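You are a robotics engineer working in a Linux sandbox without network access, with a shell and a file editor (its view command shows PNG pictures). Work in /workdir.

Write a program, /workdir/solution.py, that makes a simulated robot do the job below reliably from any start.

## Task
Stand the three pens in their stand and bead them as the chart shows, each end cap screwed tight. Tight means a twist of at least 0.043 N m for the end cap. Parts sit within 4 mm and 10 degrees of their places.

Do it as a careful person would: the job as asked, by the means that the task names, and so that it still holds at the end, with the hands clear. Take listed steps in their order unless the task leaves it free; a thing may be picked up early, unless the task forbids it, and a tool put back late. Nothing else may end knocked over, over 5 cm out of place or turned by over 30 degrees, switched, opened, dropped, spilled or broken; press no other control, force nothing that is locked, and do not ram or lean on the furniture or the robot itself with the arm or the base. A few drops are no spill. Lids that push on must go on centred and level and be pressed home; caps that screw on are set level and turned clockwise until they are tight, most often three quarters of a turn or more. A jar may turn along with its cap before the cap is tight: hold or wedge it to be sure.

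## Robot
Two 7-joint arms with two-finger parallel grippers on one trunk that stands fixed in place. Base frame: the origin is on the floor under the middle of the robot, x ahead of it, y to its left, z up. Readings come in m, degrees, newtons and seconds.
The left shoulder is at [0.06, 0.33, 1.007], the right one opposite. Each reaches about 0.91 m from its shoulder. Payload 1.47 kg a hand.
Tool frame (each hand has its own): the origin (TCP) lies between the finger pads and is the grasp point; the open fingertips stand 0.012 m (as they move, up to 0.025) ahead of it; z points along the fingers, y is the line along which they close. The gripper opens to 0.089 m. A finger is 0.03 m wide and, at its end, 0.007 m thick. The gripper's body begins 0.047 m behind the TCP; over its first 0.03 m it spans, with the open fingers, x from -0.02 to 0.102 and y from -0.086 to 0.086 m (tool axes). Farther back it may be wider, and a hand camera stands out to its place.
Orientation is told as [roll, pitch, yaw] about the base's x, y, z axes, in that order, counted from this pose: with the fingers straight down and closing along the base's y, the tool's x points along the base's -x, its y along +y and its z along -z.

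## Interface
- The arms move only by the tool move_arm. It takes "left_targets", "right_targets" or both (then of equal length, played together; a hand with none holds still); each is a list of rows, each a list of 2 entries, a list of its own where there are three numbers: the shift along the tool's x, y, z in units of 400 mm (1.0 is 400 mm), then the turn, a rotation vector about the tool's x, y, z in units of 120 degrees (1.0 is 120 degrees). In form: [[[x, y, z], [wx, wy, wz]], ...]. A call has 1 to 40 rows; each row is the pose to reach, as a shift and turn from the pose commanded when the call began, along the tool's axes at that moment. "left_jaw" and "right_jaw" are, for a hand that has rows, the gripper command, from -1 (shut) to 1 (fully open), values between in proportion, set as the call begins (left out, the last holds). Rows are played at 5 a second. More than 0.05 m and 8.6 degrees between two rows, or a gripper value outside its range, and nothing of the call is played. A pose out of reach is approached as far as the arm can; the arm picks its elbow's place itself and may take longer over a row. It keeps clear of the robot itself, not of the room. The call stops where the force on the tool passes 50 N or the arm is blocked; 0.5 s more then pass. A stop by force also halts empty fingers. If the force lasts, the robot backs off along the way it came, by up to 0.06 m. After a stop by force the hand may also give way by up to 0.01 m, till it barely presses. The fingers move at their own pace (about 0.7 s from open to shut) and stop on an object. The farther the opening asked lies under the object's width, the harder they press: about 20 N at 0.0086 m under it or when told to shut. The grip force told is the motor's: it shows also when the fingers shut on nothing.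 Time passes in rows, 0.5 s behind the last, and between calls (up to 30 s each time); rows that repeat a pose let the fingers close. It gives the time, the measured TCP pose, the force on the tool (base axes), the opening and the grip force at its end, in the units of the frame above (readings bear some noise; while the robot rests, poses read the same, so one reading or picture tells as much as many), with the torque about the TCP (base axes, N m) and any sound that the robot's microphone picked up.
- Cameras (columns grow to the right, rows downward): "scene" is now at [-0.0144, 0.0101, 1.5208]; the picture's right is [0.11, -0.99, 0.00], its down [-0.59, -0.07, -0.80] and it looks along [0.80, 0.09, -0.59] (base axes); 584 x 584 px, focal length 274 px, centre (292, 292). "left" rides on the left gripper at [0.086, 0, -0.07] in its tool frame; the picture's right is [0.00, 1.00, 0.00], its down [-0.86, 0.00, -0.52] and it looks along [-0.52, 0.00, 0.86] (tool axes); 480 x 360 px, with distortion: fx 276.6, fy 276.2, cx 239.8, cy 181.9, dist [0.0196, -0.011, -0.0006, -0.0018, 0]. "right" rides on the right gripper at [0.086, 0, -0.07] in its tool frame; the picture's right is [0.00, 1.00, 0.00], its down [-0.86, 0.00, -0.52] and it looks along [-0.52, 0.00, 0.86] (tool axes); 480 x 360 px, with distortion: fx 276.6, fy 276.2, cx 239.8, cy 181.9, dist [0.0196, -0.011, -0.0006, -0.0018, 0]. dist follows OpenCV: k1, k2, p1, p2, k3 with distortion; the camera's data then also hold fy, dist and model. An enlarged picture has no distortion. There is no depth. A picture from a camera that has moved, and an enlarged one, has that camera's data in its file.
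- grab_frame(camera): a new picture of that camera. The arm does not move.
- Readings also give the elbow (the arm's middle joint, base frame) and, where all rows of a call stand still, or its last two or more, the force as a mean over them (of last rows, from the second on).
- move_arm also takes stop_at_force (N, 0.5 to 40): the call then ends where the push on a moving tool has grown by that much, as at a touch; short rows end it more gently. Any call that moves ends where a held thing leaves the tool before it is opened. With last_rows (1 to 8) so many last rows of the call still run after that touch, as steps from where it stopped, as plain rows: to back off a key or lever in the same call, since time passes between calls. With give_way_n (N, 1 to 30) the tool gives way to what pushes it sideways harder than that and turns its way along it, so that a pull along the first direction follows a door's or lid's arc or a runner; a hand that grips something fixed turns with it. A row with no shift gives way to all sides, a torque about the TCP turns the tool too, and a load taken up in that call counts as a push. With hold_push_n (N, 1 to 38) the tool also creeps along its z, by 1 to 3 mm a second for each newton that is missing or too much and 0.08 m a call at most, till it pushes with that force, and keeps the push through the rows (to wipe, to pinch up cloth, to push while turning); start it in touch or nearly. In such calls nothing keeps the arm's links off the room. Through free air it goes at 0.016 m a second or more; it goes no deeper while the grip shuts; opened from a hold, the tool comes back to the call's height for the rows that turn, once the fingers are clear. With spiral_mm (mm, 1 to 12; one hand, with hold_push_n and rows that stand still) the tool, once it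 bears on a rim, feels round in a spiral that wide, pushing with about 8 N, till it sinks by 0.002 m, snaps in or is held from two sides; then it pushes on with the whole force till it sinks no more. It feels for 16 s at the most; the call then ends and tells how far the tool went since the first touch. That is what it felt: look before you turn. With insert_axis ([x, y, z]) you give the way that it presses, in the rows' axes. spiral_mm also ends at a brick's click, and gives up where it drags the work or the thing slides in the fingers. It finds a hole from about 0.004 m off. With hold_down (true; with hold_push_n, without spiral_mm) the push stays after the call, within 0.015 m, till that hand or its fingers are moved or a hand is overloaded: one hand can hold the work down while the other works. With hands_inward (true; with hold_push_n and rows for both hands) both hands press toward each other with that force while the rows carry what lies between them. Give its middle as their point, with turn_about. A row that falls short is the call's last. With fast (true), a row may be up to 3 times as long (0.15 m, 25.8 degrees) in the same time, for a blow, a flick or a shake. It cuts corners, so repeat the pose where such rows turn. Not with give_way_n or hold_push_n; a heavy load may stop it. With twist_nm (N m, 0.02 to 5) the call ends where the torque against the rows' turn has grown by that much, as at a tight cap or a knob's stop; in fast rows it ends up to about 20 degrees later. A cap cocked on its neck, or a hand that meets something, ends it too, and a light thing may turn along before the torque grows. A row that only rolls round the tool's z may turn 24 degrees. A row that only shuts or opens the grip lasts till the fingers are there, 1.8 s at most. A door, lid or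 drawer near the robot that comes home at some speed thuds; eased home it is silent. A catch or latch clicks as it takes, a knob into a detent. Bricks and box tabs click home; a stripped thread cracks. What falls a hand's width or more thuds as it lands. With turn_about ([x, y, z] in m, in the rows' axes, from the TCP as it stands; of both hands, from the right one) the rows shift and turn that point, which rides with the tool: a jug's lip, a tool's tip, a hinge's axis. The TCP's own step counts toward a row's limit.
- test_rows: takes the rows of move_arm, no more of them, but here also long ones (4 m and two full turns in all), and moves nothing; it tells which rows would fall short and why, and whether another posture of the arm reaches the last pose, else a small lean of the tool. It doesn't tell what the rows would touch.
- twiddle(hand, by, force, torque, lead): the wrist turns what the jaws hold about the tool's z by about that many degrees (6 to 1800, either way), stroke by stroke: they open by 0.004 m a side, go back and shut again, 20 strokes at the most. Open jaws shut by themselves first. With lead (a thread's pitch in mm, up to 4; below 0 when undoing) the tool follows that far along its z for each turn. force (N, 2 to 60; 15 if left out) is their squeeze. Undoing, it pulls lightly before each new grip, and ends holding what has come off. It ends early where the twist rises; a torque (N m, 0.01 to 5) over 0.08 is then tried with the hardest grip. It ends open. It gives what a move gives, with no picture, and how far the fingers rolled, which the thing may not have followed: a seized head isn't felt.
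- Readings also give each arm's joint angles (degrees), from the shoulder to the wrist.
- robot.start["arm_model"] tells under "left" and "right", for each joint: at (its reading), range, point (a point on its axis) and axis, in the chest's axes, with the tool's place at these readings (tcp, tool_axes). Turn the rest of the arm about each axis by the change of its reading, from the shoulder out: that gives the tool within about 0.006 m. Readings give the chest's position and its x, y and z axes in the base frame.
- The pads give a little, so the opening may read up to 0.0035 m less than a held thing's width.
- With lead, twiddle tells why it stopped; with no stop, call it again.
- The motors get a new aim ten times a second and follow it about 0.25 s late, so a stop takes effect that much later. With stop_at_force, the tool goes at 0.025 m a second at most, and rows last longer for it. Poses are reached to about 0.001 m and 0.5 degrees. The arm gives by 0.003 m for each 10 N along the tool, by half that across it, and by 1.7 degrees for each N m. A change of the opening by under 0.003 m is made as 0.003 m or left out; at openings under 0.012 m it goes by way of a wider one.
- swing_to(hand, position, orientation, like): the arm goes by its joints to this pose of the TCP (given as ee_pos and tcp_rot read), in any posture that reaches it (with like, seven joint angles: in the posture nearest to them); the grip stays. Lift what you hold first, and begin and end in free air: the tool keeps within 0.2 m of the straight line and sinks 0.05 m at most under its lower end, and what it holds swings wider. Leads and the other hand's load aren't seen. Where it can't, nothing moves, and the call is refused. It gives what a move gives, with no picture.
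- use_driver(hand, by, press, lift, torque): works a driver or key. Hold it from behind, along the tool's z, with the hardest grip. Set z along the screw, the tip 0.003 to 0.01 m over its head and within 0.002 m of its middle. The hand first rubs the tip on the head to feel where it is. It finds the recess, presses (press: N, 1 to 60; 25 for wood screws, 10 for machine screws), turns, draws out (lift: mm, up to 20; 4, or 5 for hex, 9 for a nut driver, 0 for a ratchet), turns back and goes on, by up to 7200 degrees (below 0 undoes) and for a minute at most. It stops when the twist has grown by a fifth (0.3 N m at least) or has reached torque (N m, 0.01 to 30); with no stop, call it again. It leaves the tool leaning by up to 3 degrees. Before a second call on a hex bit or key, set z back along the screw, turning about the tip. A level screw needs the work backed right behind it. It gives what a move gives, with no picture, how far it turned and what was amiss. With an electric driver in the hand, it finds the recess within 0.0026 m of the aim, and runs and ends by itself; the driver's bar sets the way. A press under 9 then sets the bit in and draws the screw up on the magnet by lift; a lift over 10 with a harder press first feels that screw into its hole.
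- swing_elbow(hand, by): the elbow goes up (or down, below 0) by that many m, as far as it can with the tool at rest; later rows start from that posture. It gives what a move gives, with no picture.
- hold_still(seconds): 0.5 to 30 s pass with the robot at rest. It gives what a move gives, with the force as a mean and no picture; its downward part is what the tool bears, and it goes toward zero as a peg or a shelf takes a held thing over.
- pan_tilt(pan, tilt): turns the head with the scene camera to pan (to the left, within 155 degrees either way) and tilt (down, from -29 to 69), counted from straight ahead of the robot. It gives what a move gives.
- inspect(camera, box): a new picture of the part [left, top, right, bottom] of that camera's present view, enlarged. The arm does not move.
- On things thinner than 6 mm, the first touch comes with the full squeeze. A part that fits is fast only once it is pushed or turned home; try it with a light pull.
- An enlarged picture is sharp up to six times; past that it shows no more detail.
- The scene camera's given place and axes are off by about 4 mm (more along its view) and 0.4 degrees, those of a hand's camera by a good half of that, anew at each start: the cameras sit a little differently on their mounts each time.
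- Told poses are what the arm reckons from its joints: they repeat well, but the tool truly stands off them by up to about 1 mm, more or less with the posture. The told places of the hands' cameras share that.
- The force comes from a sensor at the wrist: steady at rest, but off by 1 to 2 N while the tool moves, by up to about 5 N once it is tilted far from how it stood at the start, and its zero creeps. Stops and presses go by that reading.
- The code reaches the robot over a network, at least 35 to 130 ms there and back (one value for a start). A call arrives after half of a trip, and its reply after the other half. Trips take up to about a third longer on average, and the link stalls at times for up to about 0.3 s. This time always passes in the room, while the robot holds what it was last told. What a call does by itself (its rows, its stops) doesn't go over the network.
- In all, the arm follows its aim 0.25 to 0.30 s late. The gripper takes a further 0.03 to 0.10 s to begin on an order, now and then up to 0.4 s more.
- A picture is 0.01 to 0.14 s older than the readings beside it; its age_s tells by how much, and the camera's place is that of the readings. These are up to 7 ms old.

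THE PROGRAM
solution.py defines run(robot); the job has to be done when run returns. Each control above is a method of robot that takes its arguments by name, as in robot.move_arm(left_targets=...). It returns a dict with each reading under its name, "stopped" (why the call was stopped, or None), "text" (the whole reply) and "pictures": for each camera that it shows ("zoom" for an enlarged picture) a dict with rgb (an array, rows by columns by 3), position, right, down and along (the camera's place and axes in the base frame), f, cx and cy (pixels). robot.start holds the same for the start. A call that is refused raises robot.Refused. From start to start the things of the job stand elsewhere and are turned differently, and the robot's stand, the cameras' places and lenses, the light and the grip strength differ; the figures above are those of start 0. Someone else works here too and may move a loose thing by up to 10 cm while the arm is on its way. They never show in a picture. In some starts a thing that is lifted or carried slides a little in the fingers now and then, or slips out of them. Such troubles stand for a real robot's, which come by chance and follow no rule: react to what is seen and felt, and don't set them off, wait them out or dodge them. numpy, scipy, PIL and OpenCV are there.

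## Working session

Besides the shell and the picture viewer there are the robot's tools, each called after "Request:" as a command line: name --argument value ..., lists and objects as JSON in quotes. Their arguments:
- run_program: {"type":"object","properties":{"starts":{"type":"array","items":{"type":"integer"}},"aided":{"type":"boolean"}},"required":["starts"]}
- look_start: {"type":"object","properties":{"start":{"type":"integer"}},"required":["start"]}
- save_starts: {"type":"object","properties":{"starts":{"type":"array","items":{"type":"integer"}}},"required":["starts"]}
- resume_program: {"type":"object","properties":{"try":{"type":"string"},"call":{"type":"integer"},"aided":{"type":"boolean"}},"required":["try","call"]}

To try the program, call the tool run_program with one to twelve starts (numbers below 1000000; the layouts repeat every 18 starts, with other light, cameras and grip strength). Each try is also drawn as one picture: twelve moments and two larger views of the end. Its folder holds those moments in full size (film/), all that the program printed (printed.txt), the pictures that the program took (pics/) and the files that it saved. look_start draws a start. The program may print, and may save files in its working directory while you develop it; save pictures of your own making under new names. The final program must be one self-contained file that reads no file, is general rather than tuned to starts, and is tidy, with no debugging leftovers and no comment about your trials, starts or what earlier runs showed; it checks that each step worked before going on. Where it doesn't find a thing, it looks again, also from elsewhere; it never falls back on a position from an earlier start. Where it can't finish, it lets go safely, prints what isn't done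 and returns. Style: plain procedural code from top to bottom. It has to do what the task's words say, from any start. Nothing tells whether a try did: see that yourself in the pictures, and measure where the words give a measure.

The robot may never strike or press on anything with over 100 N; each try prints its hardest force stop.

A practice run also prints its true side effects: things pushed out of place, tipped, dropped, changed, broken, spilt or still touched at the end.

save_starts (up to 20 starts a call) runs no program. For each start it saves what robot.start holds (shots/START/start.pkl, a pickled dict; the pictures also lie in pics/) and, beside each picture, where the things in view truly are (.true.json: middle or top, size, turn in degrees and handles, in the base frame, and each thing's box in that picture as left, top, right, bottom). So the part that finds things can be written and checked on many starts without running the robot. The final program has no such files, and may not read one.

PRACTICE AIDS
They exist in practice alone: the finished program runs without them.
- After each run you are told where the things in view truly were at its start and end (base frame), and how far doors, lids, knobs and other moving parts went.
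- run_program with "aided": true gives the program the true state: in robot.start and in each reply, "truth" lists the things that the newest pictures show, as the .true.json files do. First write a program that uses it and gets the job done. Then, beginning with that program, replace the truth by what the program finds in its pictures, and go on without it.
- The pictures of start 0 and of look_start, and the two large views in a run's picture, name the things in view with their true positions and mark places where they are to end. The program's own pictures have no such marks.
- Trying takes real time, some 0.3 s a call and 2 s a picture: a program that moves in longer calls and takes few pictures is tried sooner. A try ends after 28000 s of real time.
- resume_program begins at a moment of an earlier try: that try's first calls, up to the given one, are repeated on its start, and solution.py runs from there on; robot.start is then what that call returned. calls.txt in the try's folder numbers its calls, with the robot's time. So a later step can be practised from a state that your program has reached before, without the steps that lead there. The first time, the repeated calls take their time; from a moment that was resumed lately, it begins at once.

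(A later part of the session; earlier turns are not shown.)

```bash
cd /workdir && cat src/p2.py
```

```text
# ---------------------------------------------------------------- moving

def tool(azimuth, tilt):
    """Fingers tilted from straight down towards azimuth, closing level, with the camera on top."""
    return turn('yz', [180 - tilt, azimuth]) @ turn('z', 180)


def radial(hand, point):
    return bearing(point - SHOULDER[hand])


def by_nearness(point):
    return sorted(HANDS, key=lambda hand: apart(point, SHOULDER[hand]))


def other(hand):
    return HANDS[hand == 'left']


def pose(job, hand):
    axes = turn('xyz', job.reading[hand + '_tcp_rot']) @ np.diag([-1, 1, -1])
    return np.array(job.reading[hand + '_ee_pos']) + axes @ CORNER, axes


def width(job, hand):
    return job.reading[hand + '_grip_width']


def was_stopped(job):
    """Whether the last call was stopped; then both hands go on from where they are."""
    if job.reading['stopped']:
        job.aim = {hand: pose(job, hand) for hand in HANDS}
    return bool(job.reading['stopped'])


def off_aim(job, hand, slack):
    (point, axes), (aim, aim_axes) = pose(job, hand), job.aim[hand]
    return np.linalg.norm(point - aim) > slack or np.trace(axes.T @ aim_axes) < 2.98


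def falls_short(job, hand, slack):
    """Whether a hand, once at rest, is not where it was sent; then it goes on from where it is."""
    if off_aim(job, hand, slack):
        log('late', hand, slack)
        settle(job)
    short = off_aim(job, hand, slack)
    if short:
        job.aim[hand] = pose(job, hand)
    return short


def steps(path, step):
    """The poses of path with others between them, near enough to each other to be rows."""
    poses = path[:1]
    for point, axes in path[1:]:
        start, start_axes = poses[-1]
        spin = Rotation.from_matrix(start_axes.T @ axes).as_rotvec()
        count = int(max(np.linalg.norm(point - start) / step, np.degrees(np.linalg.norm(spin)) / 8.4)) + 1
        poses += [(start + share * (point - start), start_axes @ Rotation.from_rotvec(share * spin).as_matrix())
                  for share in np.arange(1, count + 1) / count]
    return poses


def move(job, hand, path, opening=None, step=0.04, **options):
    """Takes the hand through the poses of path; tells why it was stopped, or None."""
    poses = steps([job.aim[hand]] + path, step)
    if opening is not None:
        options[hand + '_jaw'] = float(np.clip(2 * opening / 0.089 - 1, -1, 1))
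    for first in range(0, len(poses) - 1, 40):
        (start, start_axes), *rest = poses[first:first + 41]
        rows = [[((start_axes.T @ (point - axes @ CORNER - start) + CORNER) / 0.4).tolist(),
                 (Rotation.from_matrix(start_axes.T @ axes).as_rotvec(degrees=True) / 120).tolist()]
                for point, axes in rest]
        job.reading = job.robot.move_arm(**{hand + '_targets': rows}, **options)
        if was_stopped(job):
            return job.reading['stopped']
        job.aim[hand] = rest[-1]
        if falls_short(job, hand, 0.015):
            log('short', hand)
            break
    return None


def glide(job, hand, path, opening=None, step=0.04):
    """A move through free air, which has to arrive; a near miss gets a second go."""
    for way in (path + path[-1:], path[-1:] * 2):
        stopped = move(job, hand, way, opening, step)
        if stopped or not all(map(np.allclose, job.aim[hand], path[-1])):
            break
        if not falls_short(job, hand, 0.004):
            return
    raise Trouble(f'the {hand} hand did not get to its place: {stopped or "it fell short"}')


def settle(job):
    """Lets the hands come to rest, so that pictures and poses agree."""
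    job.reading = job.robot.hold_still(seconds=0.5)
    if was_stopped(job):
        raise Trouble(job.reading['stopped'])


def set_fingers(job, hand, opening):
    move(job, hand, [job.aim[hand]], opening)
    return width(job, hand)


def wrist_at(hand, point, axes):
    """Where the wrist is at a pose: up the tool's axis, and beside it towards the robot and downwards."""
    aside = heading(radial(hand, point)) + UP
    aside -= axes[:, 2] * (aside @ axes[:, 2])
    return point - axes @ (CORNER + 0.247 * UP) - 0.076 * aside / np.linalg.norm(aside)


def spare_reach(hand, point, axes):
    return ARM_SPAN - np.linalg.norm(wrist_at(hand, point, axes) - SHOULDER[hand])


def aspect(axes):
    """Azimuth and tilt of a hand's orientation."""
    return bearing(axes[:, 1]) + 90, np.degrees(np.arctan2(axes[2, 0], -axes[2, 2]))


def facing_out(hand, point):
    """The pose in which a hand travels: it faces straight out from the shoulder."""
    return point, tool(radial(hand, point), LOOK_TILT)


def way_out(hand, point, axes, z):
    """Poses from a pose up to the height z, where the hand turns till it faces out; all drawn in to be in reach."""
    ahead, top = radial(hand, point), at_height(point, max(z, point[2]))
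    poses = [(point + 0.3 * (top - point), axes), (top, axes), (top, tool(ahead, max(aspect(axes)[1], 25))),
             facing_out(hand, top)]
    return [(place + 1.2 * min(spare_reach(hand, place, turned) - spare, 0) * heading(ahead), turned)
            for (place, turned), spare in zip(poses, (0.005, 0.005, 0.03, 0.005))]


def arc(hand, start, end):
    """The poses that a hand passes when it swings from one point to another."""
    ends = [(radial(hand, point), apart(point, SHOULDER[hand]), point[2]) for point in (start, end)]
    return [facing_out(hand, at_height(SHOULDER[hand] + radius * heading(azimuth), z))
            for azimuth, radius, z in np.linspace(*ends, 12)]


def swing(job, hand, point):
    """Goes by the joints to face out at point, with the elbow up and the wrist unwound."""
    point, axes = facing_out(hand, point)
    wrist = wrist_at(hand, point, axes) - SHOULDER[hand]
    span = np.linalg.norm(wrist)
    lift = np.arcsin(wrist[2] / span) + np.arccos((UPPER ** 2 + span ** 2 - LOWER ** 2) / (2 * UPPER * span))
    bend = np.arccos((span ** 2 - UPPER ** 2 - LOWER ** 2) / (2 * UPPER * LOWER))
    shoulder, elbow = 80 - np.degrees(lift), 23 + np.degrees(bend)
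    like = [radial(hand, point) * (-1 if hand == 'left' else 1), shoulder, 0, elbow, 0,
            180 - LOOK_TILT - shoulder - elbow, 0]
    angles = Rotation.from_matrix(axes @ np.diag([-1, 1, -1])).as_euler('xyz', degrees=True)
    try:
        job.reading = job.robot.swing_to(hand=hand, position=(point - axes @ CORNER).tolist(),
                                         orientation=angles.tolist(), like=like)
    except job.robot.Refused:
        log('swing refused')
        glide(job, hand, [(point, axes)])
    job.aim[hand] = point, axes
    if was_stopped(job):
        raise Trouble(f'the {hand} arm was stopped in a swing')


def travel(job, hand, point, axes, opening=None):
    """Goes up, across and down to a pose; above the pens where the lower way isn't clear."""
    ways = []
    for end in (job.aim[hand], (point, axes)):
        low = way_out(hand, *end, job.held[hand].carry_z if hand in job.held else LOW_Z)
        ways.append(low if is_clear(job, steps(low[1:], 0.02), 0.02) else way_out(hand, *end, HIGH_Z))
    out, back = ways
    corners = [out[-1][0], back[-1][0]]
    if not is_clear(job, arc(hand, *corners), 0.03):
        corners[1:1] = [way_out(hand, *facing_out(hand, corner), HIGH_Z)[-1][0] for corner in corners]
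    if not all(map(np.allclose, job.aim[hand], out[-1])) and move(job, hand, out):
        raise Trouble(f'the {hand} hand was stopped on its way up')
    for corner in corners:
        if not np.allclose(corner, job.aim[hand][0]):
            swing(job, hand, corner)
    glide(job, hand, back[-2::-1] + [(point, axes)], opening)
    settle(job)


def park(job, hand):
    if np.linalg.norm(job.aim[hand][0] - PARK[hand]) > 0.005:
        travel(job, hand, *facing_out(hand, PARK[hand]))


def let_go(job, hand):
    """Opens the fingers a little and draws them back along themselves."""
    job.held.pop(hand, None)
    point, axes = job.aim[hand] = pose(job, hand)
    set_fingers(job, hand, width(job, hand) + 0.012)
    if move(job, hand, [(point - 0.045 * axes[:, 2], axes)], step=0.025):
        raise Trouble(f'the {hand} hand was stopped as it drew back')


# ---------------------------------------------------------------- keeping clear

def block(low, high, spacing):
    """Points on the faces of a box."""
    sides = [np.linspace(a, b, int((b - a) / spacing) + 2) for a, b in zip(low, high)]
    points = np.stack(np.meshgrid(*sides), -1).reshape(-1, 3)
    return points[((points == low) | (points == high)).any(1)]


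@lru_cache
def hand_shape(opening):
    """Points on a hand with its camera, in tool axes from the fingers' corner."""
    finger = block((-0.015, 0, -0.044), (0.015, 0.008, 0.025), 0.003)
    rib = np.interp(finger[:, 2], [-0.044, -0.02, 0.01, 0.014], [3.7, 1.75, 1.75, 1])
    flank = np.interp(finger[:, 2], [-0.04, 0.01], [2.5, 1])
    finger[:, 1] = opening / 2 + finger[:, 1] * np.where(np.abs(finger[:, 0]) < 0.011, np.maximum(rib, flank), flank)
    half = 0.055 + 0.35 * opening
    palm = block((-0.022, -half, -0.08), (0.026, half, -0.044), 0.01)
    body = block((-0.04, -0.055, -0.2), (0.04, 0.055, -0.08), 0.02)
    camera = block((0.03, -0.022, -0.11), (0.108, 0.022, -0.048), 0.015)
    box_under_body = block((-0.056, -0.022, -0.122), (-0.04, 0.022, -0.08), 0.012)
    return np.vstack([finger, finger * [1, -1, 1], palm, body, camera, box_under_body]) - CORNER


def in_frame(thing, points):
    """Level coordinates of points along and across a thing."""
    return ((points - thing.centre) @ turn('z', thing.yaw))[..., :2]


def outside(thing, half, points):
    """How far points lie outside a thing's rectangle (below 0 within it)."""
    over = np.abs(in_frame(thing, points)) - half[:2]
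    return np.linalg.norm(np.maximum(over, 0), axis=-1) + np.minimum(over.max(-1), 0)


def floor_under(job, point):
    if outside(job.stand, STAND_HALF, point) < 0:
        return at_height(point, STAND_Z)
    return at_height(point, MAT_Z if outside(job.mat, MAT_HALF, point) < 0 else TABLE_Z)


def hole(stand, pen, z=STAND_Z):
    return at_height(stand.centre + (1 - pen.index) * HOLE_PITCH * heading(stand.yaw), z)


def clearance(job, points, ignore=None, parts=True):
    """The least distance from points to the things on the table; a lying pen is ignored along with the rack."""
    z = points[:, 2]
    gaps = [np.maximum(outside(job.stand, STAND_HALF, points), z - STAND_Z)]
    if not any(pen is ignore and not pen.standing for pen in job.pens):
        gaps.append(np.maximum(outside(job.rack, RACK_HALF, points), z - RACK_Z - 0.01))
    for pen in job.pens:
        if pen is not ignore and pen.standing:
            gaps.append(np.maximum(apart(points, hole(job.stand, pen)) - 0.011, z - TIP_Z - 0.012))
        elif pen is not ignore:
            gaps.append(np.maximum(outside(pen, PEN_HALF, points), z - pen.centre[2] - BARREL_RADIUS))
    for part in job.parts:
        if parts and part is not ignore and (part.checked or part.score > 0.35):
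            radius, height = PARTS[part.kind][:2]
            gaps.append(np.maximum(apart(points, part.centre) - radius, z - part.centre[2] - max(radius, height / 2)))
    return np.min(gaps)


def is_clear(job, poses, margin):
    return job.rack is None or all(clearance(job, point + hand_shape(LOOK_OPENING) @ axes.T) > margin
                                   for point, axes in poses)


def elbow_y(hand, point, axes):
    """How far to the right the elbow comes at a pose: it swings out as the hand turns to the left."""
    azimuth, tilt = aspect(axes)
    ahead = radial(hand, point)
    swivel = np.clip(wrap(azimuth - ahead), 0, 38) * (0.007 if tilt > 45 else 0.0025)
    return SHOULDER[hand][1] + 0.23 * heading(ahead)[1] - swivel


def room(job, hand, point, axes, opening, ignore=None):
    """How much room a hand has at a pose, counted up to a comfortable 0.01 m; below 0 if the pose won't do."""
    wrist = wrist_at(hand, point, axes)
    if spare_reach(hand, point, axes) < 0 or min(wrist[1], elbow_y(hand, point, axes)) < job.mat.centre[1] - SIDE_ROOM:
        return -1
    points = point + hand_shape(opening) @ axes.T
    gaps = [0.01, clearance(job, points, ignore), wrist[2] - 0.06 - MAT_Z]
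    if point[2] < MAT_Z - 0.001:
        gaps.append(np.maximum(outside(job.mat, MAT_HALF, points), points[:, 2] - MAT_Z).min())
    return min(gaps)


def best_axes(job, hand, point, tilt, opening, ignore=None):
    """The room and the orientation of the best pose at point; facing straight out from the shoulder is liked."""
    ahead = radial(hand, point)
    rated = [(room(job, hand, point, tool(ahead + off, tilt), opening, ignore), off) for off in range(-90, 91, 5)]
    gap, off = max(rated, key=lambda option: option[0] - 0.00005 * abs(option[1]))
    return gap, tool(ahead + off, tilt)


# ---------------------------------------------------------------- looking

def as_camera(picture):
    return {key: np.array(picture[key]) for key in ('rgb', 'position', 'right', 'down', 'along', 'f', 'cx', 'cy')}


def photograph(job, camera, points):
    """An enlarged picture of what lies round points, from the scene camera or a hand's."""
    if camera == 'scene':
        cam, shift = job.scene_cam, job.shift['scene']
    else:
        point, axes = pose(job, camera)
        mount = job.mount[camera]
        cam = {**mount, **{key: axes @ mount[key] for key in ('right', 'down', 'along')},
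               'position': point + axes @ mount['position']}
        shift = axes @ job.shift[camera]
    size = np.array(cam['rgb'].shape[1::-1])
    pixels = project(cam, points - shift)
    half = size * np.clip((np.ptp(pixels, axis=0) / size).max(), 1 / 6, 1) / 2
    middle = np.clip((pixels.min(0) + pixels.max(0)) / 2, half, size - half)
    reply = job.robot.inspect(camera=camera, box=[int(edge) for edge in (*(middle - half), *(middle + half))])
    cam = as_camera(reply['pictures']['zoom'])
    cam['position'] = cam['position'] + shift
    gain = job.gain[camera]
    cam['rgb'] = np.float32(np.minimum(cam['rgb'] * gain, 255 * gain.min()))
    return cam


def look(job, camera, centre, half, step, crisp=False):
    return top_view(photograph(job, camera, square(centre, half)), centre, half, step, crisp)


def balance(job, camera):
    """Sets a camera's colour gains so that the mat shows grey."""
    rgb = look(job, camera, job.mat.centre - [0.04, 0, 0], (0.1, 0.25), 0.003).rgb.reshape(-1, 3) + 1
    job.gain[camera] = job.gain[camera] / np.median(rgb / rgb.mean(1, keepdims=True), 0)


def calibrate(job, hand):
    """Finds where a hand's camera really sits, from how the inner edges of the open fingers show."""
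    point, axes = pose(job, hand)
    corners = [point + axes @ (PAD_CORNER - CORNER + [0, side * LOOK_OPENING / 2, 0]) for side in (-1, 1)]
    cam = photograph(job, hand, square(point, 0.036))
    slope = cv2.Sobel(cv2.GaussianBlur(np.log(cam['rgb'].mean(2) + 10), (0, 0), 1), -1, 1, 0)
    offsets = np.stack(np.meshgrid(*[np.arange(-45, 45, 0.5)] * 2), -1)
    run = np.linspace(0.004, 0.02, 30)[:, None]
    found = []
    for side, corner in zip((-1, 1), corners):
        edge = project(cam, corner + np.vstack([run * axes[:, 0], -run * axes[:, 2]]))
        score = -side * sum(sample(slope, offsets + pixel) for pixel in edge)
        found.append(project(cam, corner) + offsets.reshape(-1, 2)[score.argmax()])
    fit = least_squares(lambda mm: (project(cam, corners - axes @ mm / 1000) - found).ravel(), np.zeros(3))
    job.shifts[hand].append(job.shift[hand] + fit.x / 1000)
    job.shift[hand] = np.median(job.shifts[hand], axis=0)


def note_stand(job, found):
    """Keeps the numbering of the holes: the stand's yaw points to the first one."""
    before = job.stand.yaw if job.stand else 75
    job.stand = SimpleNamespace(centre=found.centre, yaw=before + wrap(found.yaw - before, 180))


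def spot_stand(job):
    view = look(job, 'scene', at_height(job.mat.centre, STAND_Z), (0.26, 0.45), 0.003)
    found = best_fit(view, stand_shape, range(0, 180, 4), 0.35, 'brown')
    if found.score < 0.35:
        raise Trouble('the stand is not to be seen')
    view = look(job, 'scene', found.centre, 0.15, 0.001)
    note_stand(job, best_fit(view, stand_shape, found.yaw + np.arange(-4, 4.1, 0.5), 0.01))


def measure_stand(job, hand):
    """Measures the stand with a hand's camera from where the hand is."""
    cam = photograph(job, hand, square(job.stand.centre, 0.25))
    found = best_fit(top_view(cam, job.stand.centre, 0.25, 0.002), stand_shape,
                     job.stand.yaw + np.arange(-45, 46, 3), 0.14, 'brown')
    found = best_fit(top_view(cam, found.centre, 0.14, 0.0007), stand_shape,
                     found.yaw + np.arange(-3, 3.1, 0.5), 0.01)
    log('stand', hand, found)
    if found.score < 0.38:
        raise Trouble('the hand does not see the stand')
    note_stand(job, found)


def visit_stand(job, hand, opening=None):
    """Brings a hand before the stand and measures it from there."""
    park(job, other(hand))
    azimuth = radial(hand, job.stand.centre)
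    travel(job, hand, at_height(job.stand.centre, HIGH_Z) - 0.13 * heading(azimuth), tool(azimuth, LOOK_TILT), opening)
    if not job.shifts[hand]:
        balance(job, hand)
        calibrate(job, hand)
    measure_stand(job, hand)


def spot_parts(job, view):
    """What looks like a loose bead or cap in a view of the scene camera."""
    scores = []
    for kind in PARTS:
        bodies = [part_surface(kind) @ turn('z', yaw).T for yaw in range(0, 90, 15 if 'cube' in kind else 90)]
        share = area_mean(view, tint(view.rgb, kind), 0.8 * bodies[0])
        scores.append(np.max([edge_match(view, [body]) for body in bodies], 0) * np.minimum(share + 0.3, 1))
    busy = view.edges[0] + view.edges[2]
    clutter = (9 * area_mean(view, busy, ring(0.033, 0)) - 4 * area_mean(view, busy, ring(0.022, 0))) / 5
    best = np.max(scores, 0)
    peaks = (best == cv2.dilate(best, np.ones((41, 41)))) & (best - clutter / 2 > 0.25)
    found = []
    for row, column in np.argwhere(peaks):
        near = {kind: score[max(row - 5, 0):row + 6, max(column - 5, 0):column + 6].max()
                for kind, score in zip(PARTS, scores)}
        kind = max(near, key=near.get)
        ray = np.array([onto_level(view.cam['position'], view.points[row, column], z + PARTS[kind][1] / 2)
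                        for z in np.arange(TIP_Z, TABLE_Z - 0.002, -0.001)])
        ray = ray[:np.argmin([point[2] - PARTS[kind][1] / 2 > floor_under(job, point)[2] for point in ray])]
        centre = ray[-1]
        if clearance(job, ray, parts=False) > 0.003 and outside(job.rack, RACK_HALF + 0.008, centre) > 0 \
                and min(apart(centre, hole(job.stand, pen)) for pen in job.pens) > 0.012:
            score = best[row, column] - clutter[row, column] / 2
            found.append(SimpleNamespace(kind=kind, centre=centre, checked=False, likeness=near, score=score))
    return found


def note_parts(job, found):
    for part in sorted(found, key=lambda part: -part.score):
        along, ahead = in_frame(job.mat, part.centre) * [1, -1]
        on_table = abs(along) < 0.59 and -0.23 < ahead < 0.16
        if on_table and all(apart(part.centre, known.centre) > 0.014 for known in job.parts):
            job.parts.append(part)
    log('parts', *[f'{p.kind} {(p.centre * 1000).round()} {p.score:.2f};' for p in job.parts])


def survey(job):
    """With both hands out of the way, finds the mat, the stand, the lying pens and the loose parts."""
    for hand in HANDS:
        park(job, hand)
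    spot_mat(job)
    spot_stand(job)
    for pen in job.pens:
        if not pen.standing:
            spot_pen(job, pen)
    job.parts, found = [], []
    for along in (-0.48, -0.24, 0, 0.24, 0.48):
        centre = job.mat.centre + along * heading(job.mat.yaw) + [-0.03, 0, 0.007]
        parts = spot_parts(job, look(job, 'scene', centre, (0.2, 0.16), 0.0008))
        found += [part for part in parts if abs(part.centre[1] - centre[1]) < 0.14]
    note_parts(job, found)


def search(job):
    """Looks for loose parts from above with the hands' cameras, which also see behind things."""
    for along, ahead in product((0.36, 0.12, -0.12, -0.36), (0.1, -0.12)):
        hand = HANDS[along < 0]
        park(job, other(hand))
        centre = job.mat.centre + along * heading(job.mat.yaw) + [ahead, 0, 0.007]
        travel(job, hand, at_height(centre, HIGH_Z) - [0.06, 0, 0], tool(radial(hand, centre), LOOK_TILT), 0.085)
        note_parts(job, spot_parts(job, look(job, hand, centre, (0.15, 0.2), 0.0008)))


def spot_mat(job):
    view = look(job, 'scene', np.array([0.71, 0.0, MAT_Z]), (0.27, 0.55), 0.002)
    job.mat = best_fit(view, lambda yaw: slab_shape(MAT_HALF, yaw), np.arange(80, 100.1, 1), 0.2)
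    if job.mat.score < 0.25:
        raise Trouble('the mat is not to be seen')


def barrel_of(pen):
    return pen.centre - GRIP_TO_COLLAR * heading(pen.yaw)


def find_pen(job, pen, view, yaws, reach):
    """Finds a lying pen, on the rack or beside it; its centre is the top of its collar, its yaw that of its rod."""
    found = best_fit(view, pen_shape, yaws, reach, pen.colour)
    log('pen', pen.colour, found)
    if found.score < 0.25 or found.share < 0.15:
        raise Trouble(f'the {pen.colour} pen is not to be seen')
    pen.yaw, pen.centre = found.yaw, onto_level(view.cam['position'], found.centre, RACK_Z)
    if job.rack and outside(job.rack, RACK_HALF, barrel_of(pen)) > 0:
        level = floor_under(job, barrel_of(pen))[2] + BARREL_RADIUS
        pen.centre = onto_level(view.cam['position'], found.centre, level)


def spot_pen(job, pen):
    """Finds a pen's barrel with the scene camera, then, enlarged, the way that its rod points."""
    view = look(job, 'scene', at_height(job.mat.centre, RACK_Z) - [0.03, 0, 0], (0.23, 0.55), 0.002)
    barrel = best_fit(view, lambda yaw: [pen_shape(yaw)[0] + GRIP_TO_COLLAR * heading(yaw)], range(0, 360, 6), 0.55,
                      pen.colour, untinted=-0.2)
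    log('barrel', barrel)
    find_pen(job, pen, look(job, 'scene', barrel.centre, 0.13, 0.0007), barrel.yaw + np.r_[-8:9, 172:189], 0.06)


def stack_top(parts):
    """The height of the top of the parts on a pen."""
    return COLLAR_Z + sum(PARTS[kind][1] for kind in parts) + (0.003 if 'end cap' in parts else 0)


def peer(job, hand, pen, axes, side):
    """A picture of a standing pen from in front and from one side."""
    plumb = hole(job.stand, pen, TIP_Z)
    point = plumb + turn('z', bearing(axes[:, 2])) @ [-0.06, 0.04 * side, 0.04]
    start, start_axes = job.aim[hand]
    glide(job, hand, [(at_height(start, max(start[2], point[2])), start_axes), (point, axes)])
    settle(job)
    return photograph(job, hand, square(plumb - 0.01 * UP, 0.03))


def find_top(job, pen, parts, cams):
    """Fits the last of parts on a pen, at the height that they give it."""
    kind = parts[-1]
    middle = hole(job.stand, pen, stack_top(parts) - PARTS[kind][1] / 2)
    first, *also = (top_view(cam, middle, 0.03, 0.0003) for cam in cams)
    surface = part_surface(kind)
    yaws = range(0, 90, 5 if 'cube' in kind else 90)
    return best_fit(first, lambda yaw: [surface @ turn('z', yaw).T], yaws, 0.01, kind, also)


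def find_glint(cams, guess, reach):
    """The score and the place of the bright end face of a rod that all pictures show near a guess."""
    options = []
    for rise in np.arange(-0.005, 0.0051, 0.0005):
        score = 0
        for cam in cams:
            view = top_view(cam, guess + rise * UP, reach + 0.003, 0.00015)
            light = np.log(view.rgb[..., 2] + 15)
            face, end = (area_mean(view, light, ring(share * ROD_RADIUS, 0)) for share in (0.57, 1))
            score += np.sqrt(np.maximum(face - end, 0)) * (apart(view.points, guess) < reach) / len(cams)
        options.append((score.max(), view.points.reshape(-1, 3)[score.argmax()]))
    return max(options, key=lambda option: option[0])


def find_tip(job, hand, pen, axes):
    """Measures where the tip of a standing pen's rod is, from two sides."""
    cams = [peer(job, hand, pen, axes, side) for side in (1, -1)]
    guess, reach = hole(job.stand, pen, TIP_Z), 0.01
    keep('tip', cams[0], pen=pen, plumb=guess, hand=hand)
    keep('tip', cams[1], pen=pen, plumb=guess, hand=hand)
    if pen.parts:
        top = find_top(job, pen, pen.parts, cams)
        log('under', top)
        if top.score < 0.33:
            raise Trouble(f'the {pen.parts[-1]} on the {pen.colour} pen is not where it was')
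        guess, reach = onto_level(hole(job.stand, pen, PIVOT_Z), top.centre, TIP_Z), 0.005
    if 'end cap' in pen.parts:
        return guess
    score, tip = find_glint(cams, guess, reach)
    log('tip', pen.colour, len(pen.parts), ((tip - hole(job.stand, pen, TIP_Z)) * 1000).round(1), f'{score:.2f} off {apart(tip, guess) * 1000:.1f}')
    if score < 0.3:
        raise Trouble(f'the tip of the {pen.colour} pen is not where it was')
    # The height is both measured and known; the middle between the two is surest.
    between = (cams[0]['position'] + cams[1]['position']) / 2
    return at_height(onto_level(between, tip, (tip[2] + TIP_Z) / 2), TIP_Z)


def shows_on_top(job, hand, pen, axes, parts):
    """Whether the last of parts is to be seen on a pen, at the height that they give it."""
    cam = peer(job, hand, pen, axes, 0)
    keep('stack', cam, pen=pen, parts=parts, hand=hand, plumb=hole(job.stand, pen, TIP_Z))
    found = find_top(job, pen, parts, [cam])
    log('top', parts[-1], found)
    return found.score > 0.4
```

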